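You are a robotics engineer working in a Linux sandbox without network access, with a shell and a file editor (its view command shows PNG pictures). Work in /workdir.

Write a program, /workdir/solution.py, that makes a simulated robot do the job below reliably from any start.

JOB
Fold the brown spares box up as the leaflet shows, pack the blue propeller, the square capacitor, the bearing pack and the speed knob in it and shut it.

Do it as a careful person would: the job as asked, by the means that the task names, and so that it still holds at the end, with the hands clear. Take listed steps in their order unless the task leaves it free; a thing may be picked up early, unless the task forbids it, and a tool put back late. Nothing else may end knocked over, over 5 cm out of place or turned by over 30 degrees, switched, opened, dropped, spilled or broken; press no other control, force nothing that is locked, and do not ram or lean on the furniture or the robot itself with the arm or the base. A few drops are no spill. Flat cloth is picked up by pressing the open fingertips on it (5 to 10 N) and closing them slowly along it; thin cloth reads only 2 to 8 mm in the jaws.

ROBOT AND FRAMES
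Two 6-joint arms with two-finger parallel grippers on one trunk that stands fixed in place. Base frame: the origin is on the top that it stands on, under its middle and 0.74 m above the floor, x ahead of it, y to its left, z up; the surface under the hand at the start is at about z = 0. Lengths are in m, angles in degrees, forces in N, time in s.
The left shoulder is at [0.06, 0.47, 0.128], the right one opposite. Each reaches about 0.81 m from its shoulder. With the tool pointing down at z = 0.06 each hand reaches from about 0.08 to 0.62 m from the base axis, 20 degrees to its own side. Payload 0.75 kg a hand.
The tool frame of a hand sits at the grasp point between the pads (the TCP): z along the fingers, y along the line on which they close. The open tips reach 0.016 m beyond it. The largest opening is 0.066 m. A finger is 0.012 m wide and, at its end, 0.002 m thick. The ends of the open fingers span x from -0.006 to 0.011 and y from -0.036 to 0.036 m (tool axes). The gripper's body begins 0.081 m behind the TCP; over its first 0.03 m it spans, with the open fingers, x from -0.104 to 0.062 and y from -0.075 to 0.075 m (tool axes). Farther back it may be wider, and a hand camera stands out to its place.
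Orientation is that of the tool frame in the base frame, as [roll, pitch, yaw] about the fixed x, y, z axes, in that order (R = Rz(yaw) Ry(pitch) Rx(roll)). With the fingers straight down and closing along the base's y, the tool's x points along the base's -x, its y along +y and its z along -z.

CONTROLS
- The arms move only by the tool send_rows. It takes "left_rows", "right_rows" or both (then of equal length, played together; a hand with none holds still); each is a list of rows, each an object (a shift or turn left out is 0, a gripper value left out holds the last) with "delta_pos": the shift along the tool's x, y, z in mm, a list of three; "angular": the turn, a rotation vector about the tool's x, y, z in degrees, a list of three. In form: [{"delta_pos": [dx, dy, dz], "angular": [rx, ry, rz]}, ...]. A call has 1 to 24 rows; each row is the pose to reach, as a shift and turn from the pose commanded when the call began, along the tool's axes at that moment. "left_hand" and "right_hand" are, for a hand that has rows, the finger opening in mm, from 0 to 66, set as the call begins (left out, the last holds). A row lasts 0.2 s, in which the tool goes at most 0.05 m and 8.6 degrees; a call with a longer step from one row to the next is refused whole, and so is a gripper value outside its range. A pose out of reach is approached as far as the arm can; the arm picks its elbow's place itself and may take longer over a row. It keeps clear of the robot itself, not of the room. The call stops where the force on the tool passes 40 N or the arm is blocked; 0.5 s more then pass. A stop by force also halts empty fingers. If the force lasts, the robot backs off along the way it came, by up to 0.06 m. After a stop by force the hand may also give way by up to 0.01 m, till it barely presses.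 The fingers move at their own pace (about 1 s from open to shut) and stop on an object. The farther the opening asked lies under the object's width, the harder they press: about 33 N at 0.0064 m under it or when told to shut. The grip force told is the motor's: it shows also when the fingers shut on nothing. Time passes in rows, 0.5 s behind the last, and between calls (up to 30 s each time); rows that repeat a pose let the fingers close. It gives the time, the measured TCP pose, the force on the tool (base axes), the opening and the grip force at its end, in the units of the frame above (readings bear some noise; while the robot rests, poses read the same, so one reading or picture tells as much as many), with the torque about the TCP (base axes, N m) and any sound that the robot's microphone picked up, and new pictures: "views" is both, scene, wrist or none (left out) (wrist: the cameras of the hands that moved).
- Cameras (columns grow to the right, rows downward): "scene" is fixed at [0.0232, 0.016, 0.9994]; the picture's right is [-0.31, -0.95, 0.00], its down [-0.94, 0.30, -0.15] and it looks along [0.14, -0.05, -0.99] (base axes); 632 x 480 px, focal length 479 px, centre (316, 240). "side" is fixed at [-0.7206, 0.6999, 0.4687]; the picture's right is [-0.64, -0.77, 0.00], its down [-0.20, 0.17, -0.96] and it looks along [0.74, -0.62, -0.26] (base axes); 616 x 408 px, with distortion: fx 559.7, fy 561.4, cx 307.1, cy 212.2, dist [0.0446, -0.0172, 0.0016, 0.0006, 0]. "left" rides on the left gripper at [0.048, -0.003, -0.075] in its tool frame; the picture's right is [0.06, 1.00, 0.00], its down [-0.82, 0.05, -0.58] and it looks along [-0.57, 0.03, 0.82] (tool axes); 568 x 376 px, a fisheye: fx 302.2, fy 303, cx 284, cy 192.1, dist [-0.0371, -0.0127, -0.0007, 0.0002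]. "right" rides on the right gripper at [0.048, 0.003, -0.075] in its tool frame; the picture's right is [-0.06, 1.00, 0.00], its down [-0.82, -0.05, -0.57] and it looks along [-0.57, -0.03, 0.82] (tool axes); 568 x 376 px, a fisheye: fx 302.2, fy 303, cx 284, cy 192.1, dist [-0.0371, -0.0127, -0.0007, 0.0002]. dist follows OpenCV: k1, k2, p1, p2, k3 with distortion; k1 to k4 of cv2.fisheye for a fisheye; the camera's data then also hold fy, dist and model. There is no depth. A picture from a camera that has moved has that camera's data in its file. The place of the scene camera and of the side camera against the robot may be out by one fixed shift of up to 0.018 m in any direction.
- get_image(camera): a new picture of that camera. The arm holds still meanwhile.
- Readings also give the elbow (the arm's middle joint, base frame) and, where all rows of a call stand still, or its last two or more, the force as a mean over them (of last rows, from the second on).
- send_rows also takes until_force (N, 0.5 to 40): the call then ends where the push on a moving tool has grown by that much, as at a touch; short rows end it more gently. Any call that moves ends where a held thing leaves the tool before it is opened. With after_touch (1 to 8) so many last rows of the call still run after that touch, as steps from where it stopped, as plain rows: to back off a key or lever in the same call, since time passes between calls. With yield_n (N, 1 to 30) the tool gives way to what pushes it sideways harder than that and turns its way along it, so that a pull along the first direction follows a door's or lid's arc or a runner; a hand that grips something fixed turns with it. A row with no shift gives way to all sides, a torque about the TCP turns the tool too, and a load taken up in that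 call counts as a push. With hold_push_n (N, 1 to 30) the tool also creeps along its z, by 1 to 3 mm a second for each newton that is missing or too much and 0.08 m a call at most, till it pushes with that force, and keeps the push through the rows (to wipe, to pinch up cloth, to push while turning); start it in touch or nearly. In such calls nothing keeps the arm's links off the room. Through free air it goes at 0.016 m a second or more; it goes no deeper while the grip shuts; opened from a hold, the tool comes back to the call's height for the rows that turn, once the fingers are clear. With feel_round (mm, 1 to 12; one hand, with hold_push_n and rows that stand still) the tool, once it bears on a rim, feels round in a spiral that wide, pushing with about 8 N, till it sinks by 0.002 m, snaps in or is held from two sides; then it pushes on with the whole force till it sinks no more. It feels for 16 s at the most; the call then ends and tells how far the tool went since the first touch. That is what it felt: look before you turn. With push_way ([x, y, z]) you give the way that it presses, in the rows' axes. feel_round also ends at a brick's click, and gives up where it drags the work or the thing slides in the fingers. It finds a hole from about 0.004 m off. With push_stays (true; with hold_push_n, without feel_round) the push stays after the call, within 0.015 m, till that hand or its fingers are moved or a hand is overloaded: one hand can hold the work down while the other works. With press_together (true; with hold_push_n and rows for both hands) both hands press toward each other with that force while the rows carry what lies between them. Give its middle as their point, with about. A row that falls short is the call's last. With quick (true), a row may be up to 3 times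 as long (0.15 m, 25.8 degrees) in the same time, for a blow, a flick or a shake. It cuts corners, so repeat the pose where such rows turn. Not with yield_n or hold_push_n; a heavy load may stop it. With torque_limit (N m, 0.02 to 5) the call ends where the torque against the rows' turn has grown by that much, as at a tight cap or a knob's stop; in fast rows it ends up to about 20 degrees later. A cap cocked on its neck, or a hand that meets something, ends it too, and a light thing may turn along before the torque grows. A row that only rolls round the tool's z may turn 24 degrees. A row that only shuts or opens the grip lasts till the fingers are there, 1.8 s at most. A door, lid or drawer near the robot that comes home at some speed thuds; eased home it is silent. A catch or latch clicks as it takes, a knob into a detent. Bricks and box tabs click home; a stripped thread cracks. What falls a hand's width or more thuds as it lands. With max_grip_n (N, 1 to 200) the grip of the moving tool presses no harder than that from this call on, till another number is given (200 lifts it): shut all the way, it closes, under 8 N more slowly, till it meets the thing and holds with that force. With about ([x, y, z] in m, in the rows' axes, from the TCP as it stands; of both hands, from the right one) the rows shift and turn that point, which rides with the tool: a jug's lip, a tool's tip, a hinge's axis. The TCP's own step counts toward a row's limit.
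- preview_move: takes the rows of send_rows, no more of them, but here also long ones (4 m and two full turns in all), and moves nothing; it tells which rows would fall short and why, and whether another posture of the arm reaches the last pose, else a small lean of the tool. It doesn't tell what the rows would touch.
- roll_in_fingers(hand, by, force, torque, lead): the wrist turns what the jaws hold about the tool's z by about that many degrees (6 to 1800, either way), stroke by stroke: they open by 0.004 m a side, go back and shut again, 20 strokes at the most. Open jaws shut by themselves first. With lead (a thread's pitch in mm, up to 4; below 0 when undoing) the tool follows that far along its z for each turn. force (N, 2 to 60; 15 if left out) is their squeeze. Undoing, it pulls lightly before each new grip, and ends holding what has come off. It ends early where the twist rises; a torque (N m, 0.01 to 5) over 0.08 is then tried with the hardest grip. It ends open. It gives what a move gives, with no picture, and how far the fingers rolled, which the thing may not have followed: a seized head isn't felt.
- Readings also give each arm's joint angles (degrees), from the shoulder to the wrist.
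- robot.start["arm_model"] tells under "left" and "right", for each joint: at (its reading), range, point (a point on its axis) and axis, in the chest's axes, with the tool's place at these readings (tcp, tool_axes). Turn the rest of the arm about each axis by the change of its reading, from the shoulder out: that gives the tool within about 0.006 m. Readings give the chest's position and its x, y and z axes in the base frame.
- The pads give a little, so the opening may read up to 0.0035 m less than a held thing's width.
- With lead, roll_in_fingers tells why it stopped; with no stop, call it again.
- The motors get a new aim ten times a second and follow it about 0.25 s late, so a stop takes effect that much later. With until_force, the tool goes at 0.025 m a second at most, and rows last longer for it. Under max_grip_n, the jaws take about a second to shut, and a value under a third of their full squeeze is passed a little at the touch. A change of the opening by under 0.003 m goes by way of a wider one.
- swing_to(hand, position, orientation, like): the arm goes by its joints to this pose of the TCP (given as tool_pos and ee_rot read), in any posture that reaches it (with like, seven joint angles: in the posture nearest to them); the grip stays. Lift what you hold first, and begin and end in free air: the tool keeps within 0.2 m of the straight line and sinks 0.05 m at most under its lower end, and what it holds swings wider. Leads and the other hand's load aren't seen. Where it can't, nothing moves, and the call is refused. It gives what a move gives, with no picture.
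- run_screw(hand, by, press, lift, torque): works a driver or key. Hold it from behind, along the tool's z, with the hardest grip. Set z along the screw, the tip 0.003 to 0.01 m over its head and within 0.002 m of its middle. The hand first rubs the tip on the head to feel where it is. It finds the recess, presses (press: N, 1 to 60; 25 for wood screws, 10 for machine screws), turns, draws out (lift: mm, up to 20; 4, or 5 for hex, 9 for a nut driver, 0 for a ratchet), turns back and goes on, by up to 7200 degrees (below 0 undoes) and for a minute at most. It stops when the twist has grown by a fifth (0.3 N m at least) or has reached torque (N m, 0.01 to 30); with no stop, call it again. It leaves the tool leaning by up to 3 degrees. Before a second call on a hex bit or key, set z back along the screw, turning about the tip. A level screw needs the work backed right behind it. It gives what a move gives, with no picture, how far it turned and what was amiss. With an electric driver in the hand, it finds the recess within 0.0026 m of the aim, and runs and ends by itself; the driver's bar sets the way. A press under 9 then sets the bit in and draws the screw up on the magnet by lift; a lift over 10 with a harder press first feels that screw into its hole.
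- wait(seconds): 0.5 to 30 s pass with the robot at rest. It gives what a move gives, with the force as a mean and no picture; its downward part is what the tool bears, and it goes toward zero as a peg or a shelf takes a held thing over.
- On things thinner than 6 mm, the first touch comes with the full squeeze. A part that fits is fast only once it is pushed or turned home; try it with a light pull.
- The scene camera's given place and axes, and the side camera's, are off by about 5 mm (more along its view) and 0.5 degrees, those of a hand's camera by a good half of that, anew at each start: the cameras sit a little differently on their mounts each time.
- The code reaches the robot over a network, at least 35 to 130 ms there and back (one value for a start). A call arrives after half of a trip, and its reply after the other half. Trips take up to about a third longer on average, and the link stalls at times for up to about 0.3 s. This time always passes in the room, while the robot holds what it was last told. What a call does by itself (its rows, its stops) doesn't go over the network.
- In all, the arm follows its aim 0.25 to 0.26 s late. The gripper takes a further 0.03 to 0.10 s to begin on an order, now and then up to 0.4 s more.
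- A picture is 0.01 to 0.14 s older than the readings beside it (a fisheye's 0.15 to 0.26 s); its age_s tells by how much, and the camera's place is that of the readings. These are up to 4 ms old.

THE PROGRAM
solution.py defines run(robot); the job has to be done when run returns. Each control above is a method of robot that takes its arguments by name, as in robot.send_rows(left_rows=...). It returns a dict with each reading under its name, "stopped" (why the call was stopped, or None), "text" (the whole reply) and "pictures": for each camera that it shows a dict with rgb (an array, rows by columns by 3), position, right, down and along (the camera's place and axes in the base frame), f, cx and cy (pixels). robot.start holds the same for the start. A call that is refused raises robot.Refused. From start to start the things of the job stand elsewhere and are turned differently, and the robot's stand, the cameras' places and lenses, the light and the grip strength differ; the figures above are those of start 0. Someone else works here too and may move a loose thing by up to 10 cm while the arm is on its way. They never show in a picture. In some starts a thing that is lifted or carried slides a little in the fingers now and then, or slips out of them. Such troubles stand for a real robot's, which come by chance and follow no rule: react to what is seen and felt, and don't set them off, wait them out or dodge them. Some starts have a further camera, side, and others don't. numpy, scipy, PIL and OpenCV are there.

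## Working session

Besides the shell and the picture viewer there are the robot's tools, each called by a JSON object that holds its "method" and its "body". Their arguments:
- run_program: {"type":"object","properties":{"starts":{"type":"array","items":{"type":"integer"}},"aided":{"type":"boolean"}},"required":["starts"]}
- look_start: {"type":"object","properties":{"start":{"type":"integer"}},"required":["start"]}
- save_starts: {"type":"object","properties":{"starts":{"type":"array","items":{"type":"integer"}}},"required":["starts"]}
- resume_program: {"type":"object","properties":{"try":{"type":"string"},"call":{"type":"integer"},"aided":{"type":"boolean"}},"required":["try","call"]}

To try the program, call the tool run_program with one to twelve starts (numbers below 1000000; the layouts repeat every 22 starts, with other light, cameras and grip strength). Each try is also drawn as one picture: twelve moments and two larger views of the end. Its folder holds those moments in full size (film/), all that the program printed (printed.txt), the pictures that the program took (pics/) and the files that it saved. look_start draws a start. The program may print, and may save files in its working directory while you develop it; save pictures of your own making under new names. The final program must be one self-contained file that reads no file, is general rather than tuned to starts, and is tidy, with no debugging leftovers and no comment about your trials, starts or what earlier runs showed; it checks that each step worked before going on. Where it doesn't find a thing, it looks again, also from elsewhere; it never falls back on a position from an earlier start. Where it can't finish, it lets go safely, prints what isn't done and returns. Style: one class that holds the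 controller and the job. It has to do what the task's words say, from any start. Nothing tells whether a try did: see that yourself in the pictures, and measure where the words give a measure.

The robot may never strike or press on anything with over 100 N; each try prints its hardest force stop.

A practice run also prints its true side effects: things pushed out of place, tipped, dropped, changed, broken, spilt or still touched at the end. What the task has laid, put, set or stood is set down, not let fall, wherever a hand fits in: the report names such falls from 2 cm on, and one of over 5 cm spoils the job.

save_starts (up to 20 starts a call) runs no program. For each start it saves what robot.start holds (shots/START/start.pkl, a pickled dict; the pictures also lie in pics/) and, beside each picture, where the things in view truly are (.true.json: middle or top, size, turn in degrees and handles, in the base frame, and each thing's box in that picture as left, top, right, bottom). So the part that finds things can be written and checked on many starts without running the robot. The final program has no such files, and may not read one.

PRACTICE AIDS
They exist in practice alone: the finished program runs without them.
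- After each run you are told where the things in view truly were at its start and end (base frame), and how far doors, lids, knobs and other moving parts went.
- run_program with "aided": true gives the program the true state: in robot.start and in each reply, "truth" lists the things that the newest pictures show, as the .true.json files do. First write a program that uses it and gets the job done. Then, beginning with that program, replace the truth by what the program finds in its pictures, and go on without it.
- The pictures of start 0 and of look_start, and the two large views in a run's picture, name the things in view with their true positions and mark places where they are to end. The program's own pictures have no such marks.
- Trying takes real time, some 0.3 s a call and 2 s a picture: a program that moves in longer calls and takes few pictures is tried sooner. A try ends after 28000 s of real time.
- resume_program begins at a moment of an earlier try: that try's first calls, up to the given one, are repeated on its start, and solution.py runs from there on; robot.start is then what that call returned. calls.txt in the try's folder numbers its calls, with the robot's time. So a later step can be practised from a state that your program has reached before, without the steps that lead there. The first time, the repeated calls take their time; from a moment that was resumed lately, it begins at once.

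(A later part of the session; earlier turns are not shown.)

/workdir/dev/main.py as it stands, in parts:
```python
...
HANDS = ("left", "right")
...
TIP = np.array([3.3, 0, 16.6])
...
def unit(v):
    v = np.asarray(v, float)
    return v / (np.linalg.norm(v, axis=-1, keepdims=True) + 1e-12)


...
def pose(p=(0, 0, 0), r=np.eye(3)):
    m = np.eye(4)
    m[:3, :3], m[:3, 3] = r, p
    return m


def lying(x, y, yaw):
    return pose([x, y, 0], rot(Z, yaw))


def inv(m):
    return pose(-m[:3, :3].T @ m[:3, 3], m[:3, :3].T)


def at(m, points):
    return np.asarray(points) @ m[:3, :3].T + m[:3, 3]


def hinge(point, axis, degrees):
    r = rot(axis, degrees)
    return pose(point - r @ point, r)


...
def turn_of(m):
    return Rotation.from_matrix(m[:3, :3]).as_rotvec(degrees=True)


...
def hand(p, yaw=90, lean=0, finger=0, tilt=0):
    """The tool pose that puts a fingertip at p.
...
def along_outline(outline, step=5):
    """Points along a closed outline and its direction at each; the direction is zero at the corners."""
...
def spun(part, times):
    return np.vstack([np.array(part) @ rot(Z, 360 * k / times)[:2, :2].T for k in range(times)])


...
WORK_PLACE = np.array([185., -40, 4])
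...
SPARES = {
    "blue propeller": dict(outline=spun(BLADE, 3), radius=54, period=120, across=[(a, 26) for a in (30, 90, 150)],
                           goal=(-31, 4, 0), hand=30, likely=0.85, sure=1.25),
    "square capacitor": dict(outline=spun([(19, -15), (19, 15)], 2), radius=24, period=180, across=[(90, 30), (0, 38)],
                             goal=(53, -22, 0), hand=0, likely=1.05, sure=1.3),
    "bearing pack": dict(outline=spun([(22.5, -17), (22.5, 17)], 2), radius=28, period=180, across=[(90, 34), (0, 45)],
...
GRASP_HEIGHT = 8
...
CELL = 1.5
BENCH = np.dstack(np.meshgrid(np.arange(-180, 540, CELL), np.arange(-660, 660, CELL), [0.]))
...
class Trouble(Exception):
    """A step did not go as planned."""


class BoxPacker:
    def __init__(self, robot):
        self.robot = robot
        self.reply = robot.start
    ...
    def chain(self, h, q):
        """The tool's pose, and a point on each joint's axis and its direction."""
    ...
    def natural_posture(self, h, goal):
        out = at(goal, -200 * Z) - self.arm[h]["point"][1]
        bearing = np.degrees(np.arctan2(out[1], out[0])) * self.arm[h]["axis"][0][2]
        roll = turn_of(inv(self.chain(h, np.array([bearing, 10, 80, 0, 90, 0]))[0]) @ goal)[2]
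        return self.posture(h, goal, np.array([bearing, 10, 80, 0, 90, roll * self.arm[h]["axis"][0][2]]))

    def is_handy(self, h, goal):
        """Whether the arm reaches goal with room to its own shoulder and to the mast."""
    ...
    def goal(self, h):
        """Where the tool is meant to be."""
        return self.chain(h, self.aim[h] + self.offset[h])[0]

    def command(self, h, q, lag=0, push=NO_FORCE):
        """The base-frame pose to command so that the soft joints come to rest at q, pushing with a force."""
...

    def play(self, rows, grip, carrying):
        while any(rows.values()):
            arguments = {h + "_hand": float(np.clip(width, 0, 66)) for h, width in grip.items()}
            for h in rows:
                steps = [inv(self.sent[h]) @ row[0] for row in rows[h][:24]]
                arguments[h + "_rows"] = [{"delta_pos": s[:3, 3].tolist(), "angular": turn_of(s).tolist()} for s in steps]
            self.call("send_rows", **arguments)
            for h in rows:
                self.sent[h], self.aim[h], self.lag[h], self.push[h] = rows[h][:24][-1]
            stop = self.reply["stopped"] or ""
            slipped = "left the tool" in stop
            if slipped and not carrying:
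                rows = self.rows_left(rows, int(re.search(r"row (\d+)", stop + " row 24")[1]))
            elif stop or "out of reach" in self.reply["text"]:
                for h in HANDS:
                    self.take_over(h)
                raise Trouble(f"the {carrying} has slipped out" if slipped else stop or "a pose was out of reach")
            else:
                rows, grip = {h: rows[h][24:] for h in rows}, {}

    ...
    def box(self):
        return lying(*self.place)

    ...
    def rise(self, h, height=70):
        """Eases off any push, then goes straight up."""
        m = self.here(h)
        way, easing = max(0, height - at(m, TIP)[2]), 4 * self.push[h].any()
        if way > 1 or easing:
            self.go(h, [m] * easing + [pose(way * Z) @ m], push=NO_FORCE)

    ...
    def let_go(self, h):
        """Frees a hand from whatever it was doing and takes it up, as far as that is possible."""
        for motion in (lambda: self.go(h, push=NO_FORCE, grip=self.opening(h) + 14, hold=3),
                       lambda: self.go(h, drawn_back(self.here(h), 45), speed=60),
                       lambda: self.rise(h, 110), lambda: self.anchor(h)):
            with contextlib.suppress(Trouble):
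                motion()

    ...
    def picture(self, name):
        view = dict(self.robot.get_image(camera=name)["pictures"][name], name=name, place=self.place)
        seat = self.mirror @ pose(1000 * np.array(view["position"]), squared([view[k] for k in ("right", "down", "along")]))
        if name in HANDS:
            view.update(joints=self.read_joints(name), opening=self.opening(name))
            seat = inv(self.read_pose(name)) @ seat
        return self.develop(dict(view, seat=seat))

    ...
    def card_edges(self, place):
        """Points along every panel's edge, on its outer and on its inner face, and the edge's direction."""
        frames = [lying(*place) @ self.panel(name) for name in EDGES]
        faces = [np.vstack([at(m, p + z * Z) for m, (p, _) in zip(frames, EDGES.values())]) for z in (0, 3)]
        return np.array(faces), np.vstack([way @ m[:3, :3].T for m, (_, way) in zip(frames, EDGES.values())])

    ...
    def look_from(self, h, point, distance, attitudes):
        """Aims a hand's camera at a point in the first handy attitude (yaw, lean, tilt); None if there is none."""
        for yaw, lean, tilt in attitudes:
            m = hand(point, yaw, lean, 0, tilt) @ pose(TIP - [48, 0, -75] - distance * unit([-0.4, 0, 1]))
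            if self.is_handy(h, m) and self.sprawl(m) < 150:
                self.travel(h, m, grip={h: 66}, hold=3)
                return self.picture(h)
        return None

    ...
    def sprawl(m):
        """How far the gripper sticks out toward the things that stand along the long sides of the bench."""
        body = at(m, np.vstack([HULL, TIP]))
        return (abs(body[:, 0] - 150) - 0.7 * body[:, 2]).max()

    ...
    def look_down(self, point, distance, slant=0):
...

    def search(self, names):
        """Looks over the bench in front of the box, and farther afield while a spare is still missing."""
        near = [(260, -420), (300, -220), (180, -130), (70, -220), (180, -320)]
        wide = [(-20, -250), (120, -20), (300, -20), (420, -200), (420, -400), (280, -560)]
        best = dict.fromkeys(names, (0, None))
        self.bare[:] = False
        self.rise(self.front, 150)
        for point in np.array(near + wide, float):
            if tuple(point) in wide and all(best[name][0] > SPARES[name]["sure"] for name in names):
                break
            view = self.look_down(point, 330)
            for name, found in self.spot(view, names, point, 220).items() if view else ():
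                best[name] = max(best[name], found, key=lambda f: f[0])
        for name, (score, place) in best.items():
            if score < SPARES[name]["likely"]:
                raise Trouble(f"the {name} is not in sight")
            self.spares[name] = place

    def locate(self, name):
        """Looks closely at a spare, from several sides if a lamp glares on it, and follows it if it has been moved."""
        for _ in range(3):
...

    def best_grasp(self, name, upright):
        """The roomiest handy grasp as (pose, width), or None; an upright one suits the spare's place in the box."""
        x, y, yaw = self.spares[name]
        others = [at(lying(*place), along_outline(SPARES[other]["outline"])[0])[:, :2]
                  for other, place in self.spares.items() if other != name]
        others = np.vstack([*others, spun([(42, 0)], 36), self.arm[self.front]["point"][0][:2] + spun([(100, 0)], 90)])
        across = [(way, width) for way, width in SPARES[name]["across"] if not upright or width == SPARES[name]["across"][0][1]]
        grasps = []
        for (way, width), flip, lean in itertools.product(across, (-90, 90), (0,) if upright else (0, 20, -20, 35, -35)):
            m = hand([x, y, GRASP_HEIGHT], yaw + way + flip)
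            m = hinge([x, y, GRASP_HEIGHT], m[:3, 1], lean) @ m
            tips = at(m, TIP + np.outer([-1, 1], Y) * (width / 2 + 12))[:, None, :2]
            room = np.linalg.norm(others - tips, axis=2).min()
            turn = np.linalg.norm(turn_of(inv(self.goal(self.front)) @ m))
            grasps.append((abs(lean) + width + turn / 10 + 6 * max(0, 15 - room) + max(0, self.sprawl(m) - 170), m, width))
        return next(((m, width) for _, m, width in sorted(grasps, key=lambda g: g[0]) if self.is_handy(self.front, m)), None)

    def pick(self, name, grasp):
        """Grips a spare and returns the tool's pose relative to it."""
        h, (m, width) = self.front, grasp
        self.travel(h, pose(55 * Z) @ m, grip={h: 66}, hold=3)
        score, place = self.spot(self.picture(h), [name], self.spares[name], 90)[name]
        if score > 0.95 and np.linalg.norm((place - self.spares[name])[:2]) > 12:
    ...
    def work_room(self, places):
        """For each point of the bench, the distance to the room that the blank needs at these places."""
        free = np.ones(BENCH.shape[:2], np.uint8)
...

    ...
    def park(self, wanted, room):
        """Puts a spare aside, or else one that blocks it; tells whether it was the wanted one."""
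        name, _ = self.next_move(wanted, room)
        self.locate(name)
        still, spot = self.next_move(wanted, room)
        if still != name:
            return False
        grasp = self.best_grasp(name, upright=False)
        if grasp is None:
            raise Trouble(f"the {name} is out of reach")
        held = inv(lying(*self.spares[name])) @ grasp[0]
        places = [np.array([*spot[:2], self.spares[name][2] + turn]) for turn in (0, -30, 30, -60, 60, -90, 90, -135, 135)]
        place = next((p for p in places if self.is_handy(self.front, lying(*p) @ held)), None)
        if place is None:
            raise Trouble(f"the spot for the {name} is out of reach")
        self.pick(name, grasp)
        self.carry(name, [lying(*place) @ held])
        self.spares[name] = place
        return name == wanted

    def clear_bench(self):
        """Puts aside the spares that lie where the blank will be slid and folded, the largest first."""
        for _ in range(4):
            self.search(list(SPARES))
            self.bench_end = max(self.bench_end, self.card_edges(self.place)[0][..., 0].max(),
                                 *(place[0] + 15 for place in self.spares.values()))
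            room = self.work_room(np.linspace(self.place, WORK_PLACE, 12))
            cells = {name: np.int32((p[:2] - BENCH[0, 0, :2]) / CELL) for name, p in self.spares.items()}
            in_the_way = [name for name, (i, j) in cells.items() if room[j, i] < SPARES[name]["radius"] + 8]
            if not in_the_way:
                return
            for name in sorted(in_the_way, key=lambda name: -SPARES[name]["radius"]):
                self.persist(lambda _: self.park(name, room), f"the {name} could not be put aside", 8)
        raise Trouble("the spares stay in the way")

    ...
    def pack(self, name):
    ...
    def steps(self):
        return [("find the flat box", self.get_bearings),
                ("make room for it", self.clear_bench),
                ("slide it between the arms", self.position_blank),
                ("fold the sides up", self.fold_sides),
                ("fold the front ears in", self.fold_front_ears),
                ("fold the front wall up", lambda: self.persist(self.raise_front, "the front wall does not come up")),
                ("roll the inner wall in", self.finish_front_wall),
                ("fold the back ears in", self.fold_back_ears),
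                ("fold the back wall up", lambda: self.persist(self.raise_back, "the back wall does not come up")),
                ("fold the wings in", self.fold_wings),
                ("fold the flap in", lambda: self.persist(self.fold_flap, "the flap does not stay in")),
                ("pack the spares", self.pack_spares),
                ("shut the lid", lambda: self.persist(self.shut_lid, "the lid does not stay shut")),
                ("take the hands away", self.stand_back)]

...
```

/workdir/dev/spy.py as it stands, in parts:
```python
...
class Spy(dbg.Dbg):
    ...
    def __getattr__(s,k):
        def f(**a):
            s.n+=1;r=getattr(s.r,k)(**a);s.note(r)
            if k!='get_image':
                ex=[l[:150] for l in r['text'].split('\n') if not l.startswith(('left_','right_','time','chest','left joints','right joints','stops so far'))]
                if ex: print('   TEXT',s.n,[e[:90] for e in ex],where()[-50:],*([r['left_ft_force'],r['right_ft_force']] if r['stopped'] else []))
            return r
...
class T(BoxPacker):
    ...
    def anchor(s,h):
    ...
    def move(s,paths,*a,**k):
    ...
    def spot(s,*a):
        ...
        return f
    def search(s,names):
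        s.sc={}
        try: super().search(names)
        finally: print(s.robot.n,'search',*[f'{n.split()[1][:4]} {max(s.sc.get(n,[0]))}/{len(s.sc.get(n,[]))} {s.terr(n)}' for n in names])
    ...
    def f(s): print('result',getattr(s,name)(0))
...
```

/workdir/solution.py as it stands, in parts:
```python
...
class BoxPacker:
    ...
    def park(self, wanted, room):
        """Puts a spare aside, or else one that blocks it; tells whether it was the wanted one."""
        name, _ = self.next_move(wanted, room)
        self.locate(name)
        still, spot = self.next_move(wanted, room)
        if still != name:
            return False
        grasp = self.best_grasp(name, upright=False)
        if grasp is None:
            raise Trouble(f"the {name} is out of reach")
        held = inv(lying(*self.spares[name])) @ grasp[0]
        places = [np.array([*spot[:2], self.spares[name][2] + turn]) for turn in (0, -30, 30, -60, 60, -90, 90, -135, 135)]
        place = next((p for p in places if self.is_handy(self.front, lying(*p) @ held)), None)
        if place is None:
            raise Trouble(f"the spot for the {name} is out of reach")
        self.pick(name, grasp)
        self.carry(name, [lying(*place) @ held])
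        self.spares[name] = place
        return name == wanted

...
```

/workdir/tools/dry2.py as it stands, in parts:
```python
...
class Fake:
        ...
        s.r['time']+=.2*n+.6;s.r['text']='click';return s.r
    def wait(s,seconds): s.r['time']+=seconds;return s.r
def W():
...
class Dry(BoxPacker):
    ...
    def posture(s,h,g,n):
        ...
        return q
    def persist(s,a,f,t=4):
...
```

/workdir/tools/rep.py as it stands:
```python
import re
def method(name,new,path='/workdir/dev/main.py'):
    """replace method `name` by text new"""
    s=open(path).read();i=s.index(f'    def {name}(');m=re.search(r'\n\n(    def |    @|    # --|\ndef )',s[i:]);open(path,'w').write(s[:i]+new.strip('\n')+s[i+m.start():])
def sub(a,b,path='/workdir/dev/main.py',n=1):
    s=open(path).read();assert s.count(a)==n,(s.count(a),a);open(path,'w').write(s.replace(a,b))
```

```bash
cd /workdir && cat > /tmp/e1.py <<'E'
from rep import *
method('travel','''
    def route(self, h, goal):
        """The way to a bench-frame pose round the arm's own shoulder, with the fingertips changing height evenly."""
        q = self.natural_posture(h, goal)
        if q is None:
            raise Trouble(f"the {h} hand cannot reach its pose")
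        postures = np.linspace(self.aim[h], q, 2 + int(abs(q - self.aim[h]).max() / 20))
        path = np.array([self.chain(h, q + self.offset[h])[0] for q in postures])
        heights = np.array([at(m, TIP)[2] for m in path])
        path[:, 2, 3] += np.linspace(heights[0], heights[-1], len(path)) - heights
        return path[1:]

    def can_travel(self, h, goal, *onward):
        """Whether goal is handy, and the robot foresees no clash with its own body on the way there and onward."""
        if not all(self.is_handy(h, m) for m in (goal, *onward)):
            return False
        q, commands = self.aim[h], []
        for m in (*self.route(h, goal), *onward):
            q = self.posture(h, m, q)
            if q is None:
                return False
            commands.append(self.command(h, q))
        try:
            return "fall short" not in self.robot.preview_move(**{h + "_rows": self.as_rows(h, commands)})["text"]
        except self.robot.Refused:
            return False

    def travel(self, h, goal, **options):
        self.move({h: self.route(h, goal)}, **options)
        self.anchor(h)
''')
sub('''    def play(self, rows, grip, carrying):
''','''    def as_rows(self, h, commands):
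        steps = [inv(self.sent[h]) @ m for m in commands]
        return [{"delta_pos": step[:3, 3].tolist(), "angular": turn_of(step).tolist()} for step in steps]

    def play(self, rows, grip, carrying):
''')
sub('''                steps = [inv(self.sent[h]) @ row[0] for row in rows[h][:24]]
                arguments[h + "_rows"] = [{"delta_pos": s[:3, 3].tolist(), "angular": turn_of(s).tolist()} for s in steps]
''','''                arguments[h + "_rows"] = self.as_rows(h, [row[0] for row in rows[h][:24]])
''')
sub('''            if self.is_handy(h, m) and self.sprawl(m) < 150:
''','''            if self.sprawl(m) < 150 and self.can_travel(h, m):
''')
method('search','''
    def search(self, names):
        """Looks over the bench in front of the box; while a spare is missing, also aslant and farther afield."""
        near = [(260, -420), (300, -220), (180, -130), (70, -220), (180, -320)]
        wide = [(-20, -250), (120, -20), (300, -20), (420, -200), (420, -400), (280, -560)]
        looks = [(np.array(point, float), slant) for points in (near, wide) for slant in (0, 24, -24) for point in points]
        best = dict.fromkeys(names, (0, None))
        self.bare[:] = False
        self.rise(self.front, 150)
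        for number, (point, slant) in enumerate(looks):
            if number >= len(near) and all(best[name][0] > SPARES[name]["sure"] for name in names):
                break
            view = self.look_down(point, 330, slant)
            for name, found in self.spot(view, names, point, 220).items() if view else ():
                best[name] = max(best[name], found, key=lambda f: f[0])
        for name, (score, place) in best.items():
            if score < SPARES[name]["likely"]:
                raise Trouble(f"the {name} is not in sight")
            self.spares[name] = place
''')
method('best_grasp','''
    def best_grasp(self, name, upright):
        """The roomiest handy grasp as (pose, width), or None; an upright one suits the spare's place in the box."""
        h, (x, y, yaw) = self.front, self.spares[name]
        foot = self.arm[h]["point"][0] * [1, 1, 0]
        others = [at(lying(*place), along_outline(SPARES[other]["outline"])[0])[:, :2]
                  for other, place in self.spares.items() if other != name]
        others = np.vstack([*others, spun([(42, 0)], 36), foot[:2] + spun([(100, 0)], 90)])
        across = [(way, width) for way, width in SPARES[name]["across"] if not upright or width == SPARES[name]["across"][0][1]]
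        slants = [(0, 0)] if upright else itertools.product((0, 20, -20, 35, -35), (0, 12, -12, 24, -24))
        grasps = []
        for (way, width), flip, (lean, skew) in itertools.product(across, (-90, 90), slants):
            m, width = hand([x, y, GRASP_HEIGHT], yaw + way + flip + skew), width + abs(skew) / 4
            m = hinge([x, y, GRASP_HEIGHT], m[:3, 1], lean) @ m
            tips = at(m, TIP + np.outer([-1, 1], Y) * (width / 2 + 12))[:, None, :2]
            room = np.linalg.norm(others - tips, axis=2).min()
            effort = abs(lean) + 3 * abs(skew) + np.linalg.norm(turn_of(inv(self.goal(h)) @ m)) / 10
            grasps.append((effort + width + 6 * max(0, 15 - room) + max(0, self.sprawl(m) - 170), m, width))
        margin = pose(4 * unit(foot - [x, y, 0]))
        return next(((m, width) for _, m, width in sorted(grasps, key=lambda g: g[0])
                     if self.can_travel(h, pose(55 * Z) @ m, margin @ m)), None)
''')
sub('''        place = next((p for p in places if self.is_handy(self.front, lying(*p) @ held)), None)
''','''        place = next((p for p in places if self.can_travel(self.front, lying(*p) @ held)), None)
''')
method('clear_bench','''
    def clear_bench(self, _):
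        """Puts aside the spares that lie where the blank will be slid and folded; tells whether there were none."""
        self.search(list(SPARES))
        self.bench_end = max(self.bench_end, self.card_edges(self.place)[0][..., 0].max(),
                             *(place[0] + 15 for place in self.spares.values()))
        room = self.work_room(np.linspace(self.place, WORK_PLACE, 12))
        cells = {name: np.int32((p[:2] - BENCH[0, 0, :2]) / CELL) for name, p in self.spares.items()}
        in_the_way = [name for name, (i, j) in cells.items() if room[j, i] < SPARES[name]["radius"] + 8]
        for name in sorted(in_the_way, key=lambda name: -SPARES[name]["radius"]):
            self.persist(lambda _: self.park(name, room), f"the {name} could not be put aside", 8)
        return not in_the_way
''')
sub('''("make room for it", self.clear_bench),''','''("make room for it", lambda: self.persist(self.clear_bench, "the spares could not be cleared away", 5)),''')
sub('''    def wait(s,seconds)''','''    def preview_move(s,**k): return dict(text='ok')
    def wait(s,seconds)''','/workdir/tools/dry2.py')
sub('''    def search(s,names):''','''    def best_grasp(s,name,upright):
        g=super().best_grasp(name,upright);print(s.robot.n,'grasp',name,upright,g and (g[0][:3,3],g[0][:3,2],g[1]));return g
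    def search(s,names):''','/workdir/dev/spy.py')
sub("""if k!='get_image':""","""if k!='get_image' and r['text']!='every row is in reach':""",'/workdir/dev/spy.py')
E
tools/py /tmp/e1.py && time python3 tools/dry2.py 0 2 6 7 14 | cut -c1-200; tools/m "0,13"
```

```text
# 6 views 10 views 23 t 216 pics 37
    leaflet=26 get_bearings:699/stand_by:464/travel:438
# 7 views 10 views 23 t 218 pics 37
    joint=3 position_blank:919/slide_blank:912
# 14 views 11 views 24 t 197 pics 36
real	0m13.212s
user	0m12.751s
sys	0m0.632s
```

```bash
cd /workdir && cat > /tmp/e2.py <<'E'
from rep import *
method('route','''
    def route(self, h, start, goal):
        """The way from a posture to a bench-frame pose, round the arm's own shoulder and changing height evenly."""
        end = self.natural_posture(h, goal)
        if end is None:
            raise Trouble(f"the {h} hand cannot reach its pose")
        postures = np.linspace(start, end, 2 + int(abs(end - start).max() / 20))
        path = np.array([self.chain(h, q + self.offset[h])[0] for q in postures])
        heights = np.array([at(m, TIP)[2] for m in path])
        path[:, 2, 3] += np.linspace(heights[0], heights[-1], len(path)) - heights
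        return path[1:]
''')
method('can_travel','''
    def can_travel(self, h, *goals):
        """Whether the goals are handy, and the robot foresees no clash with its own body on the way through them."""
        if not all(self.is_handy(h, goal) for goal in goals):
            return False
        q, commands = self.aim[h], []
        for goal in goals:
            for m in self.route(h, q, goal):
                q = self.posture(h, m, q)
                if q is None:
                    return False
                commands.append(self.command(h, q))
        try:
            return "fall short" not in self.robot.preview_move(**{h + "_rows": self.as_rows(h, commands)})["text"]
        except self.robot.Refused:
            return False
''')
sub('self.route(h, goal)}','self.route(h, self.aim[h], goal)}')
sub('''        held = inv(lying(*self.spares[name])) @ grasp[0]
''','''        held, up = inv(lying(*self.spares[name])) @ grasp[0], pose(36 * Z)
''')
sub('''        place = next((p for p in places if self.can_travel(self.front, lying(*p) @ held)), None)
''','''        place = next((p for p in places
                      if self.can_travel(self.front, up @ grasp[0], up @ lying(*p) @ held, lying(*p) @ held)), None)
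''')
E
tools/py /tmp/e2.py && python3 tools/dry2.py 0 2 14 | cut -c1-200; cat solution.py
```

```text
# 14 views 11 views 24 t 197 pics 36
import sys;sys.path.insert(0,'/workdir/dev')
from spy import *
run=make(0,13)
```

{"method": "run_program", "body": {"starts": [160,161,124], "aided": true}}

```text
start 160: the program ran to its end; ended at 1628 s after 1109 calls; force stops 0; side effects: none; picture: runs/101_start160/film.png
truly, at the start (base frame, m): brown spares box middle [0.12, -0.143, 0.002], turned 178.0 degrees; blue propeller middle [0.268, 0.164, 0.01], turned 17.0 degrees; brown spares box inside top [0.12, -0.144, 0.003], turned 178.0 degrees; square capacitor middle [0.14, 0.197, 0.009], turned 102.0 degrees; bearing pack middle [0.087, 0.248, 0.009], turned 87.0 degrees; speed knob middle [0.025, 0.279, 0.009], turned -96.0 degrees; brown spares box left lid wing middle [0.212, -0.351, 0.002], turned to 0.0 degrees (shut 90.0, open 0.0); marker pen middle [0.48, 0.4, 0.009], turned -78.0 degrees; leaflet middle [0.428, -0.161, 0.133], turned -104.0 degrees; desk calendar middle [0.56, 0.26, 0.065], turned -98.0 degrees; brown spares box left back ear middle [0.226, -0.25, 0.002], turned to 0.0 degrees (shut 90.0, open 0.0); brown spares box lid flap middle [0.108, -0.437, 0.002], turned to 0.0 degrees (shut 90.0, open 0.0); brown spares box lid middle [0.112, -0.344, 0.002], turned to 0.0 degrees (shut 90.0, open 0.0); brown spares box back wall middle [0.116, -0.246, 0.002], turned to -0.0 degrees (shut 90.0, open 0.0); brown spares box left side middle [0.231, -0.147, 0.002], turned to 0.0 degrees (shut 90.0, open 0.0)
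truly, at the end (base frame, m): brown spares box middle [0.181, 0.028, 0.002], turned 178.0 degrees; blue propeller middle [0.148, 0.033, 0.013], turned 110.0 degrees; brown spares box inside top [0.181, 0.026, 0.003], turned 178.0 degrees; square capacitor middle [0.235, 0.05, 0.012], turned 178.0 degrees; bearing pack middle [0.232, 0.0, 0.012], turned 179.0 degrees; speed knob middle [0.185, 0.071, 0.012], turned -101.0 degrees; marker pen middle [0.48, 0.4, 0.009], turned -78.0 degrees; leaflet middle [0.428, -0.161, 0.133], turned -104.0 degrees; brown spares box wall top middle [0.184, 0.104, 0.05], turned to 90.1 degrees (shut 90.0, open 0.0); desk calendar middle [0.56, 0.26, 0.065], turned -98.0 degrees; brown spares box left front ear middle [0.241, 0.102, 0.026], turned to 89.6 degrees (shut 90.0, open 0.0); brown spares box front wall middle [0.184, 0.107, 0.026], turned to 89.4 degrees (shut 90.0, open 0.0); brown spares box inner wall middle [0.183, 0.1, 0.026], turned to 89.0 degrees (shut 90.0, open 0.0); brown spares box lid flap middle [0.183, 0.096, 0.023], turned to 85.0 degrees (shut 90.0, open 0.0); brown spares box right front ear middle [0.126, 0.106, 0.026], turned to 89.6 degrees (shut 90.0, open 0.0); brown spares box left back ear middle [0.238, -0.049, 0.026], turned to 91.3 degrees (shut 90.0, open 0.0)
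truly, parts that move: brown spares box left lid wing turns from 90 (shut) to 0 (open) degrees: 0 at the start, 0 to 152.1 on the way, 90.2 at the end; brown spares box left back ear turns from 90 (shut) to 0 (open) degrees: 0 at the start, -9.3 to 159.3 on the way, 91.3 at the end; brown spares box lid flap turns from 90 (shut) to 0 (open) degrees: 0 at the start, -17.1 to 130.5 on the way, 85 at the end; brown spares box lid turns from 90 (shut) to 0 (open) degrees: 0 at the start, -3.3 to 94.8 on the way, 94.8 at the end; brown spares box back wall turns from 90 (shut) to 0 (open) degrees: -0 at the start, -0.7 to 90.7 on the way, 87.8 at the end; brown spares box left side turns from 90 (shut) to 0 (open) degrees: 0 at the start, 0 to 139 on the way, 89.7 at the end; brown spares box right lid wing turns from 90 (shut) to 0 (open) degrees: 0 at the start, 0 to 154.6 on the way, 91.8 at the end; brown spares box inner wall turns from 90 (shut) to 0 (open) degrees: 0 at the start, 0 to 110.6 on the way, 89 at the end

start 161: the program ran to its end; ended at 1562 s after 1061 calls; force stops 0; side effects: none; picture: runs/101_start161/film.png
truly, at the start (base frame, m): brown spares box middle [0.056, -0.184, 0.002], turned -174.0 degrees; blue propeller middle [0.238, 0.221, 0.01], turned -103.0 degrees; brown spares box inside top [0.056, -0.185, 0.003], turned -174.0 degrees; square capacitor middle [0.035, 0.174, 0.009], turned -134.0 degrees; bearing pack middle [0.184, 0.355, 0.009], turned -24.0 degrees; speed knob middle [0.127, 0.255, 0.009], turned 18.0 degrees; brown spares box left lid wing middle [0.176, -0.377, 0.002], turned to 0.0 degrees (shut 90.0, open 0.0); brown spares box left back ear middle [0.176, -0.275, 0.002], turned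 to 0.0 degrees (shut 90.0, open 0.0); leaflet middle [0.442, -0.115, 0.133], turned -97.0 degrees; brown spares box lid middle [0.076, -0.384, 0.002], turned to 0.0 degrees (shut 90.0, open 0.0); marker pen middle [0.48, 0.35, 0.009], turned -78.0 degrees; brown spares box left side middle [0.166, -0.173, 0.002], turned to 0.0 degrees (shut 90.0, open 0.0); brown spares box back wall middle [0.066, -0.286, 0.002], turned to -0.0 degrees (shut 90.0, open 0.0); desk calendar middle [0.56, 0.21, 0.065], turned -98.0 degrees
truly, at the end (base frame, m): brown spares box middle [0.187, 0.028, 0.002], turned 179.0 degrees; blue propeller middle [0.157, 0.026, 0.013], turned -3.0 degrees; brown spares box inside top [0.187, 0.027, 0.003], turned 179.0 degrees; square capacitor middle [0.24, 0.051, 0.012], turned 0.0 degrees; bearing pack middle [0.237, 0.002, 0.012], turned -1.0 degrees; speed knob middle [0.189, 0.072, 0.012], turned 45.0 degrees; marker pen middle [0.48, 0.35, 0.009], turned -78.0 degrees; brown spares box wall top middle [0.189, 0.104, 0.05], turned to 90.7 degrees (shut 90.0, open 0.0); leaflet middle [0.442, -0.115, 0.133], turned -97.0 degrees; brown spares box left front ear middle [0.246, 0.103, 0.026], turned to 89.6 degrees (shut 90.0, open 0.0); brown spares box front wall middle [0.189, 0.108, 0.026], turned to 89.4 degrees (shut 90.0, open 0.0); brown spares box inner wall middle [0.188, 0.101, 0.026], turned to 88.4 degrees (shut 90.0, open 0.0); brown spares box lid flap middle [0.188, 0.096, 0.023], turned to 85.1 degrees (shut 90.0, open 0.0); desk calendar middle [0.56, 0.21, 0.065], turned -98.0 degrees; brown spares box left back ear middle [0.245, -0.047, 0.026], turned to 92.5 degrees (shut 90.0, open 0.0); brown spares box back wall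 middle [0.185, -0.052, 0.026], turned to 87.9 degrees (shut 90.0, open 0.0)
truly, parts that move: brown spares box left lid wing turns from 90 (shut) to 0 (open) degrees: 0 at the start, -0.5 to 154.2 on the way, 91.5 at the end; brown spares box left back ear turns from 90 (shut) to 0 (open) degrees: 0 at the start, -9.7 to 157.8 on the way, 92.5 at the end; brown spares box lid turns from 90 (shut) to 0 (open) degrees: 0 at the start, -2.4 to 94.7 on the way, 94.7 at the end; brown spares box left side turns from 90 (shut) to 0 (open) degrees: 0 at the start, 0 to 139.2 on the way, 89.8 at the end; brown spares box back wall turns from 90 (shut) to 0 (open) degrees: -0 at the start, -0.5 to 90.7 on the way, 87.9 at the end; brown spares box right lid wing turns from 90 (shut) to 0 (open) degrees: 0 at the start, 0 to 153.1 on the way, 90.9 at the end; brown spares box right back ear turns from 90 (shut) to 0 (open) degrees: 0 at the start, -11.6 to 159.1 on the way, 92.4 at the end; brown spares box inner wall turns from 90 (shut) to 0 (open) degrees: 0 at the start, 0 to 110.4 on the way, 88.4 at the end

start 124: the program ran to its end; ended at 1478 s after 991 calls; force stops 0; side effects: none; picture: runs/101_start124/film.png
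truly, at the start (base frame, m): brown spares box middle [0.164, 0.018, 0.002], turned 0.0 degrees; blue propeller middle [0.086, -0.275, 0.01], turned -154.0 degrees; brown spares box inside top [0.164, 0.019, 0.003], turned 0.0 degrees; square capacitor middle [0.224, -0.311, 0.009], turned 24.0 degrees; bearing pack middle [0.316, -0.22, 0.009], turned -132.0 degrees; speed knob middle [0.283, -0.428, 0.009], turned -167.0 degrees; brown spares box lid flap middle [0.165, 0.313, 0.002], turned to 0.0 degrees (shut 90.0, open 0.0); brown spares box right lid wing middle [0.265, 0.222, 0.002], turned to 0.0 degrees (shut 90.0, open 0.0); brown spares box lid middle [0.165, 0.219, 0.002], turned to 0.0 degrees (shut 90.0, open 0.0); brown spares box inner wall middle [0.163, -0.14, 0.002], turned to 0.0 degrees (shut 90.0, open 0.0); brown spares box right front ear middle [0.274, -0.088, 0.002], turned to -0.0 degrees (shut 90.0, open 0.0); brown spares box right back ear middle [0.275, 0.12, 0.002], turned to 0.0 degrees (shut 90.0, open 0.0); brown spares box wall top middle [0.163, -0.113, 0.002], turned to -0.0 degrees (shut 90.0, open 0.0); brown spares box front wall middle [0.163, -0.085, 0.002], turned to -0.0 degrees (shut 90.0, open 0.0)
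truly, at the end (base frame, m): brown spares box middle [0.186, -0.038, 0.002], turned 1.0 degrees; blue propeller middle [0.153, -0.031, 0.013], turned 115.0 degrees; brown spares box inside top [0.186, -0.036, 0.003], turned 1.0 degrees; square capacitor middle [0.239, -0.062, 0.012], turned 0.0 degrees; bearing pack middle [0.234, -0.012, 0.012], turned -177.0 degrees; speed knob middle [0.186, -0.082, 0.012], turned -165.0 degrees; brown spares box wall top middle [0.186, -0.114, 0.05], turned to 90.3 degrees (shut 90.0, open 0.0); brown spares box right front ear middle [0.244, -0.113, 0.026], turned to 89.6 degrees (shut 90.0, open 0.0); brown spares box front wall middle [0.186, -0.117, 0.026], turned to 89.4 degrees (shut 90.0, open 0.0); brown spares box inner wall middle [0.186, -0.11, 0.026], turned to 88.9 degrees (shut 90.0, open 0.0); brown spares box lid flap middle [0.186, -0.105, 0.024], turned to 85.0 degrees (shut 90.0, open 0.0); brown spares box left front ear middle [0.129, -0.114, 0.026], turned to 89.6 degrees (shut 90.0, open 0.0); brown spares box right back ear middle [0.245, 0.038, 0.026], turned to 91.3 degrees (shut 90.0, open 0.0); brown spares box back wall middle [0.185, 0.042, 0.026], turned to 87.7 degrees (shut 90.0, open 0.0)
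truly, parts that move: brown spares box lid flap turns from 90 (shut) to 0 (open) degrees: 0 at the start, -17.1 to 132.7 on the way, 85 at the end; brown spares box right lid wing turns from 90 (shut) to 0 (open) degrees: 0 at the start, -0.2 to 154.3 on the way, 91.6 at the end; brown spares box lid turns from 90 (shut) to 0 (open) degrees: 0 at the start, -3.2 to 94.7 on the way, 94.7 at the end; brown spares box inner wall turns from 90 (shut) to 0 (open) degrees: 0 at the start, 0 to 110.4 on the way, 88.9 at the end; brown spares box right front ear turns from 90 (shut) to 0 (open) degrees: -0 at the start, -9.7 to 158.5 on the way, 89.6 at the end; brown spares box right back ear turns from 90 (shut) to 0 (open) degrees: 0 at the start, -9.7 to 157.7 on the way, 91.3 at the end; brown spares box wall top turns from 90 (shut) to 0 (open) degrees: -0 at the start, -0.1 to 98.2 on the way, 90.3 at the end; brown spares box front wall turns from 90 (shut) to 0 (open) degrees: -0 at the start, -0.1 to 90.5 on the way, 89.4 at the end
```

```bash
cd /workdir; for r in runs/101*; do echo "# $r"; grep -E "search|locate|grasp|TEXT|Trying|FAIL" $r/out.txt | cut -c1-190; done
```

```text
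# runs/101_start124
76 search prop 153/5 [5.5 2.  4. ] capa 161/5 [2.5 3.5 1. ] pack 165/5 [ 2.   5.5 -3. ] knob 168/5 [6.5 2.  2. ]
80 locate blue propeller [  93.  -274.5   90. ] [150] err [7.  0.5 4. ]
81 grasp blue propeller False (array([  93. , -271.2,   24.6]), array([ 0.,  0., -1.]), 26.0)
101 locate bearing pack [ 318.  -214.5   45. ] [168] err [ 2.   5.5 -3. ]
102 grasp bearing pack False (array([ 315.7, -212.2,   24.6]), array([ 0.,  0., -1.]), 45.0)
139 search prop 150/5 [ 7.5 -0.5  5. ] capa 160/5 [ 1.  2. -4.] pack 169/5 [ 2.5  3.  -3. ] knob 168/5 [5. 5. 2.]
   TEXT 255 ['stopped in row 3 (right hand): the held thing left the tool; the commanded pose is now the'] fold_sides:1038/fold_side:1010/pinch_side:996 [-0.2, 1.2, -0.4] [-0.8, 0.1, -1.4]
Trying again, because the ear has slipped out [fold_sides:1038/fold_side:1010/pinch_side:996].
   TEXT 506 ['stopped in row 3 (right hand): the held thing left the tool; the commanded pose is now the'] all:1159/lock_front_wall:1143/roll_inner_wall:1119 [0.2, 1.8, 3.0] [0.3, 0.1, 0.2]
   TEXT 508 ['stopped in row 2 (right hand): the held thing left the tool; the commanded pose is now the'] all:1159/lock_front_wall:1143/roll_inner_wall:1118 [0.6, 2.7, 3.8] [-0.8, -0.2, 0.7
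   TEXT 519 ['heard: click, click'] finish_front_wall:1159/lock_front_wall:1148
788 locate blue propeller [   7.5 -274.5   90. ] [149] err [ 7.5 -0.5  5. ]
789 grasp blue propeller True (array([   7.5, -271.2,   24.6]), array([ 0.,  0., -1.]), 26.0)
815 locate blue propeller [154.5 -30.    0. ] [149] err [-0.5 -2.   5. ]
825 locate square capacitor [ 226.5 -309.    25. ] [155] err [2.5 2.  1. ]
826 grasp square capacitor True (array([ 229.5, -307.6,   24.6]), array([ 0.,  0., -1.]), 30.0)
852 locate square capacitor [240. -54.   0.] [172] err [ 0.  5. -1.]
862 locate bearing pack [ 298.5 -285.    45. ] [166] err [ 3.5  4.  -2. ]
863 grasp bearing pack True (array([ 300.8, -282.7,   24.6]), array([ 0.,  0., -1.]), 34.0)
889 locate bearing pack [235.5  -4.5   5. ] [169] err [0.5 4.5 2. ]
899 locate speed knob [ 288. -423.    0.] [169] err [5. 5. 2.]
900 grasp speed knob True (array([ 288. , -419.7,   24.6]), array([ 0.,  0., -1.]), 34.0)
926 locate speed knob [187.5 -73.5   0. ] [167] err [0.5 5.5 0. ]
# runs/101_start160
108 search prop 150/14 [ 0.5  3.5 -3. ] capa 156/14 [4. 2. 2.] pack 169/14 [4.5 0.5 2. ] knob 168/14 [ 5.  0. -1.]
112 locate blue propeller [ 268.5 -160.5  100. ] [150] err [ 0.5  3.5 -3. ]
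113 grasp blue propeller False (array([ 267.9, -157.3,   24.6]), array([ 0.,  0., -1.]), 26.0)
133 locate bearing pack [  91.5 -244.5   95. ] [168] err [4.5 3.5 2. ]
134 grasp bearing pack False (array([  91.2, -241.2,   24.6]), array([ 0.,  0., -1.]), 34.0)
Trying again, because the bearing pack is not between the fingers [clear_bench:891/park:877/pick:805].
156 locate bearing pack [ 189.  -262.5  100. ] [138, 168] err [7.  3.5 1. ]
157 grasp bearing pack False (array([ 188.4, -259.3,   24.6]), array([ 0.,  0., -1.]), 34.0)
177 locate square capacitor [ 145.5 -193.5   80. ] [165] err [5.5 3.5 2. ]
178 grasp square capacitor False (array([ 146.1, -190.3,   24.6]), array([ 0.,  0., -1.]), 30.0)
231 search prop 152/9 [ 5.   2.5 -5. ] capa 164/9 [7.5 3.  2. ] pack 167/9 [7.5 4.5 0. ] knob 157/9 [ 0.5  1.5 -1. ]
   TEXT 370 ['stopped in row 3 (left hand): the held thing left the tool; the commanded pose is now the '] fold_sides:1038/fold_side:1010/pinch_side:996 [-0.3, 1.1, 0.0] [0.5, -0.1, 2.7]
Trying again, because the ear has slipped out [fold_sides:1038/fold_side:1010/pinch_side:996].
   TEXT 620 ['stopped in row 2 (left hand): the held thing left the tool; the commanded pose is now the '] all:1159/lock_front_wall:1143/roll_inner_wall:1118 [0.3, -1.4, 1.9] [-0.1, 0.7, 1.7
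   TEXT 633 ['heard: click, click'] finish_front_wall:1159/lock_front_wall:1148
906 locate blue propeller [ 289.5 -297.   100. ] [143, 150] err [ 2.5  3.  -4. ]
907 grasp blue propeller True (array([ 288.9, -293.8,   24.6]), array([ 0.,  0., -1.]), 26.0)
933 locate blue propeller [151.5 -27.    5. ] [152] err [ 1.5  5.  -4. ]
943 locate square capacitor [ 252. -408.   80.] [162] err [9. 3. 2.]
944 grasp square capacitor True (array([ 252.6, -404.8,   24.6]), array([ 0.,  0., -1.]), 30.0)
970 locate square capacitor [238.5 -46.5   0. ] [171] err [ 2.5  3.5 -1. ]
980 locate bearing pack [ 189. -306.  100.] [172] err [6. 3. 0.]
981 grasp bearing pack True (array([ 188.4, -302.8,   24.6]), array([ 0.,  0., -1.]), 34.0)
1007 locate bearing pack [237.   3.   5.] [164] err [3. 3. 4.]
1017 locate speed knob [  30. -279.    0.] [165] err [ 5.  0. -1.]
1018 grasp speed knob True (array([  30. , -275.7,   24.6]), array([ 0.,  0., -1.]), 34.0)
1044 locate speed knob [189. -66.   0.] [161] err [3. 4. 0.]
# runs/101_start161
72 search prop 144/5 [ 2.  -2.5 -8. ] capa 158/5 [1.  1.5 1. ] pack 167/5 [-1.  1.  1.] knob 165/5 [-2.5  4.5 -2. ]
76 locate blue propeller [ 241.5 -223.5  100. ] [147] err [ 3.5 -2.5 -3. ]
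77 grasp blue propeller False (array([ 240.9, -220.3,   24.6]), array([ 0.,  0., -1.]), 26.0)
97 locate square capacitor [  36. -171.  135.] [167] err [1. 3. 1.]
98 grasp square capacitor False (array([  33.7, -168.7,   24.6]), array([ 0.,  0., -1.]), 30.0)
118 locate speed knob [ 126. -252.    0.] [167] err [-1.  3. -2.]
119 grasp speed knob False (array([ 126. , -248.7,   24.6]), array([ 0.,  0., -1.]), 34.0)
Trying again, because the speed knob is not between the fingers [clear_bench:891/park:877/pick:805].
141 locate speed knob [ 123. -315.    0.] [159, 166] err [0. 3. 1.]
142 grasp speed knob False (array([ 123. , -306.2,   22.5]), array([-0. , -0.3, -0.9]), 34.0)
179 search prop 148/5 [ 2.5 -4.5 -7. ] capa 159/5 [1. 2. 1.] pack 168/5 [-1.  1.  1.] knob 165/5 [-2.5  5.5  1. ]
   TEXT 292 ['stopped in row 3 (left hand): the held thing left the tool; the commanded pose is now the '] fold_sides:1038/fold_side:1010/pinch_side:996 [-0.5, 0.6, -0.9] [-0.1, 0.6, 0.6]
Trying again, because the ear has slipped out [fold_sides:1038/fold_side:1010/pinch_side:996].
   TEXT 554 ['heard: click, click'] finish_front_wall:1159/lock_front_wall:1148
827 locate blue propeller [ 271.5 -292.5  100. ] [140, 149] err [ 1.5 -2.5 -4. ]
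828 grasp blue propeller True (array([ 270.9, -289.3,   24.6]), array([ 0.,  0., -1.]), 26.0)
854 locate blue propeller [154.5 -25.5   0. ] [149] err [-3.5  0.5 -3. ]
864 locate square capacitor [  61.5 -270.   135. ] [168] err [-0.5  2.   1. ]
865 grasp square capacitor True (array([  59.2, -267.7,   24.6]), array([ 0.,  0., -1.]), 30.0)
891 locate square capacitor [240. -48.   0.] [171] err [-1.  3.  0.]
901 locate bearing pack [ 183. -354.   25.] [167] err [-1.  1.  1.]
901 grasp bearing pack True None
905 locate bearing pack [ 183. -354.   25.] [167] err [-1.  1.  1.]
906 grasp bearing pack False (array([ 191. , -350.3,   22.5]), array([-0.3, -0.1, -0.9]), 34.0)
932 locate bearing pack [ 208.5 -336.    25. ] [167] err [-1.5  1.   0. ]
933 grasp bearing pack True (array([ 211.5, -334.6,   24.6]), array([ 0.,  0., -1.]), 34.0)
959 locate bearing pack [238.5   0.    5. ] [165] err [-0.5  2.   4. ]
969 locate speed knob [ 162. -300.    0.] [162] err [-1.  1.  1.]
970 grasp speed knob True (array([ 162. , -296.7,   24.6]), array([ 0.,  0., -1.]), 34.0)
996 locate speed knob [190.5 -69.    0. ] [158] err [-0.5  3.   0. ]
```

```bash
cd /workdir && cat >> dev/spy.py <<'E'
def foot(s):
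    s.spares.update({'blue propeller':np.array([155,-25,0.]),'square capacitor':np.array([240,-48,0.])})
    [s.let_go(h) for h in HANDS]
    for name in list(SPARES)[2:]: s.persist(lambda _: s.pack(name), "not in", 8)
E
tools/m "11,10,load='101_start161',sync=846,pre=foot"
```

```text
(no output)
```

{"method": "resume_program", "body": {"try": "098_start161", "call": 846, "aided": true}}

```text
start 161: the program ran to its end; ended at 1548 s after 135 calls; force stops 1, the hardest at 48 N; side effects: none; picture: runs/102_start161/film.png
truly, at the start (base frame, m): brown spares box middle [0.056, -0.184, 0.002], turned -174.0 degrees; blue propeller middle [0.238, 0.221, 0.01], turned -103.0 degrees; brown spares box inside top [0.056, -0.185, 0.003], turned -174.0 degrees; square capacitor middle [0.035, 0.174, 0.009], turned -134.0 degrees; bearing pack middle [0.184, 0.355, 0.009], turned -24.0 degrees; speed knob middle [0.127, 0.255, 0.009], turned 18.0 degrees; brown spares box left lid wing middle [0.176, -0.377, 0.002], turned to 0.0 degrees (shut 90.0, open 0.0); brown spares box left back ear middle [0.176, -0.275, 0.002], turned to 0.0 degrees (shut 90.0, open 0.0); leaflet middle [0.442, -0.115, 0.133], turned -97.0 degrees; brown spares box lid middle [0.076, -0.384, 0.002], turned to 0.0 degrees (shut 90.0, open 0.0); marker pen middle [0.48, 0.35, 0.009], turned -78.0 degrees; brown spares box left side middle [0.166, -0.173, 0.002], turned to 0.0 degrees (shut 90.0, open 0.0); brown spares box back wall middle [0.066, -0.286, 0.002], turned to -0.0 degrees (shut 90.0, open 0.0); desk calendar middle [0.56, 0.21, 0.065], turned -98.0 degrees
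truly, at the end (base frame, m): brown spares box middle [0.187, 0.03, 0.002], turned 179.0 degrees; blue propeller middle [0.158, 0.027, 0.013], turned -2.0 degrees; brown spares box inside top [0.187, 0.028, 0.003], turned 179.0 degrees; square capacitor middle [0.24, 0.052, 0.012], turned 0.0 degrees; bearing pack middle [0.236, 0.005, 0.012], turned 0.0 degrees; speed knob middle [0.189, 0.077, 0.012], turned 16.0 degrees; brown spares box wall top middle [0.188, 0.106, 0.05], turned to 85.3 degrees (shut 90.0, open 0.0); brown spares box inner wall middle [0.188, 0.102, 0.026], turned to 93.8 degrees (shut 90.0, open 0.0); brown spares box front wall middle [0.189, 0.109, 0.026], turned to 89.4 degrees (shut 90.0, open 0.0); brown spares box left front ear middle [0.246, 0.105, 0.026], turned to 89.6 degrees (shut 90.0, open 0.0); brown spares box right front ear middle [0.131, 0.107, 0.026], turned to 89.6 degrees (shut 90.0, open 0.0); brown spares box right side middle [0.1, 0.032, 0.026], turned to 89.5 degrees (shut 90.0, open 0.0); brown spares box left side middle [0.274, 0.028, 0.026], turned to 89.2 degrees (shut 90.0, open 0.0); brown spares box right back ear middle [0.125, -0.042, 0.026], turned to 94.3 degrees (shut 90.0, open 0.0); brown spares box left back ear middle [0.245, -0.045, 0.026], turned to 93.5 degrees (shut 90.0, open 0.0); brown spares box back wall middle [0.184, -0.071, 0.012], turned to 25.8 degrees (shut 90.0, open 0.0)
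truly, parts that move: brown spares box left lid wing turns from 90 (shut) to 0 (open) degrees: 0 at the start, -0.8 to 153.8 on the way, 91.2 at the end; brown spares box left back ear turns from 90 (shut) to 0 (open) degrees: 0 at the start, -8.9 to 157.9 on the way, 93.5 at the end; brown spares box lid turns from 90 (shut) to 0 (open) degrees: 0 at the start, -0.4 to 22.1 on the way, 8.2 at the end; brown spares box left side turns from 90 (shut) to 0 (open) degrees: 0 at the start, 0 to 138.8 on the way, 89.2 at the end; brown spares box back wall turns from 90 (shut) to 0 (open) degrees: -0 at the start, -0.6 to 82.7 on the way, 25.8 at the end; brown spares box right lid wing turns from 90 (shut) to 0 (open) degrees: 0 at the start, 0 to 153.1 on the way, 90.9 at the end; brown spares box right back ear turns from 90 (shut) to 0 (open) degrees: 0 at the start, -11.4 to 159.4 on the way, 94.3 at the end; brown spares box inner wall turns from 90 (shut) to 0 (open) degrees: 0 at the start, 0 to 110.5 on the way, 93.8 at the end
```

```bash
cd /workdir; cat runs/102*/out.txt | cut -c1-220
```

```text
{'left_ft_force': [0.8, -3.8, 0.8], 'left_width': 0.0658, 'right_ft_force': [-0.5, -0.7, -2.3], 'right_width': 0.0639}
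848 sync tip [ -10.9 -338.9  118.3] d [0. 0. 0.] w 65.8 F4 err [ 1.2 -1.3 -0.3] fW=91 LID=8 fS=89 BW=26 IW=94 WT=85 fFE=90 FW=89 nFE=90 nS=90 FL=75
850 sync tip [ 84.8 451.8 235.8] d [0. 0. 0.] w 63.9 F2 err [ 1.2 -1.3 -0.3] 
853 anchor left [-0.4  2.7  2.2] 0.9s let_go:448
861 survey [80 84] err [-0.2 -1.8 -0.5] fBE=94 nW=91 nBE=94
   TEXT 867 ['left hand out of reach, approached as far as the arm can: row 8 (row 8: the arm would meet'] /locate:762/look_down:735/look_from:647/travel:439
867 locate bearing pack [ 127.5 -360.    25. ] [112] err [-0.5  0.   4. ]
Trying again, because a pose was out of reach [look_down:735/look_from:647/travel:439].
870 anchor left [-2.   2.1  2.3] 0.9s let_go:448
879 survey [78 85] err [-0.5 -1.8 -0.6] 
883 locate bearing pack [ 127.5 -358.5   20. ] [167] err [-0.5  1.5 -1. ]
883 grasp bearing pack True None
887 locate bearing pack [ 127.5 -358.5   20. ] [167] err [-0.5  1.5 -1. ]
   TEXT 888 ["left hand would fall short: row 3, 4 (row 3: the arm would meet the robot's body; short by"] rk:868/best_grasp:791/<genexpr>:792/can_travel:434
   TEXT 889 ["left hand would fall short: row 3 (row 3: the arm would meet the robot's body; short by 0."] rk:868/best_grasp:791/<genexpr>:792/can_travel:434
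   TEXT 890 ["left hand would fall short: row 2, 3 (row 2: the arm would meet the robot's body; short by"] rk:868/best_grasp:791/<genexpr>:792/can_travel:434
891 grasp bearing pack False (array([ 133.8, -352.4,   22.5]), array([-0.2, -0.2, -0.9]), 40.0)
913 survey [79 85] err [-0.4 -1.8 -0.6] 
917 locate bearing pack [  63.  -265.5   45. ] [167] err [-1.   2.5  1. ]
918 grasp bearing pack True (array([  65.3, -263.2,   24.6]), array([ 0.,  0., -1.]), 34.0)
944 locate bearing pack [235.5  -3.    5. ] [165] err [-0.5  2.   5. ]
950 survey [80 87] err [-0.4 -2.  -0.6] 
954 locate speed knob [ 163.5 -295.5    0. ] [161] err [-1.5  2.5  2. ]
955 grasp speed knob True (array([ 163.5, -292.2,   24.6]), array([ 0.,  0., -1.]), 34.0)
981 locate speed knob [187.5 -73.5   0. ] [156] err [-1.5  3.5  1. ]
```

```bash
cd /workdir && cat > /tmp/e3.py <<'E'
from rep import *
sub('''    """A step did not go as planned."""
''','''    """A step did not go as planned."""


class OutOfReach(Trouble):
    """The arm could not get to a pose."""
''')
sub('''raise Trouble(f"the {h} hand cannot reach its pose")''','''raise OutOfReach(f"the {h} hand cannot reach its pose")''',n=2)
sub('''                raise Trouble(f"the {carrying} has slipped out" if slipped else stop or "a pose was out of reach")
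''','''                if not stop:
                    raise OutOfReach("a pose was out of reach")
                raise Trouble(f"the {carrying} has slipped out" if slipped else stop)
''')
sub('''                self.travel(h, m, grip={h: 66}, hold=3)
                return self.picture(h)
''','''                with contextlib.suppress(OutOfReach):
                    self.travel(h, m, grip={h: 66}, hold=3)
                    return self.picture(h)
''')
E
tools/py /tmp/e3.py && python3 tools/dry2.py 0 13 14 | cut -c1-160 | tail -5; cp dev/main.py dev/main_v7.py; cp dev/main.py solution.py
```

```text
# 14 views 11 views 24 views 1 t 1446 pics 70
    table/shoulder=-1 shut_lid:1374/swing_lid:1339
```

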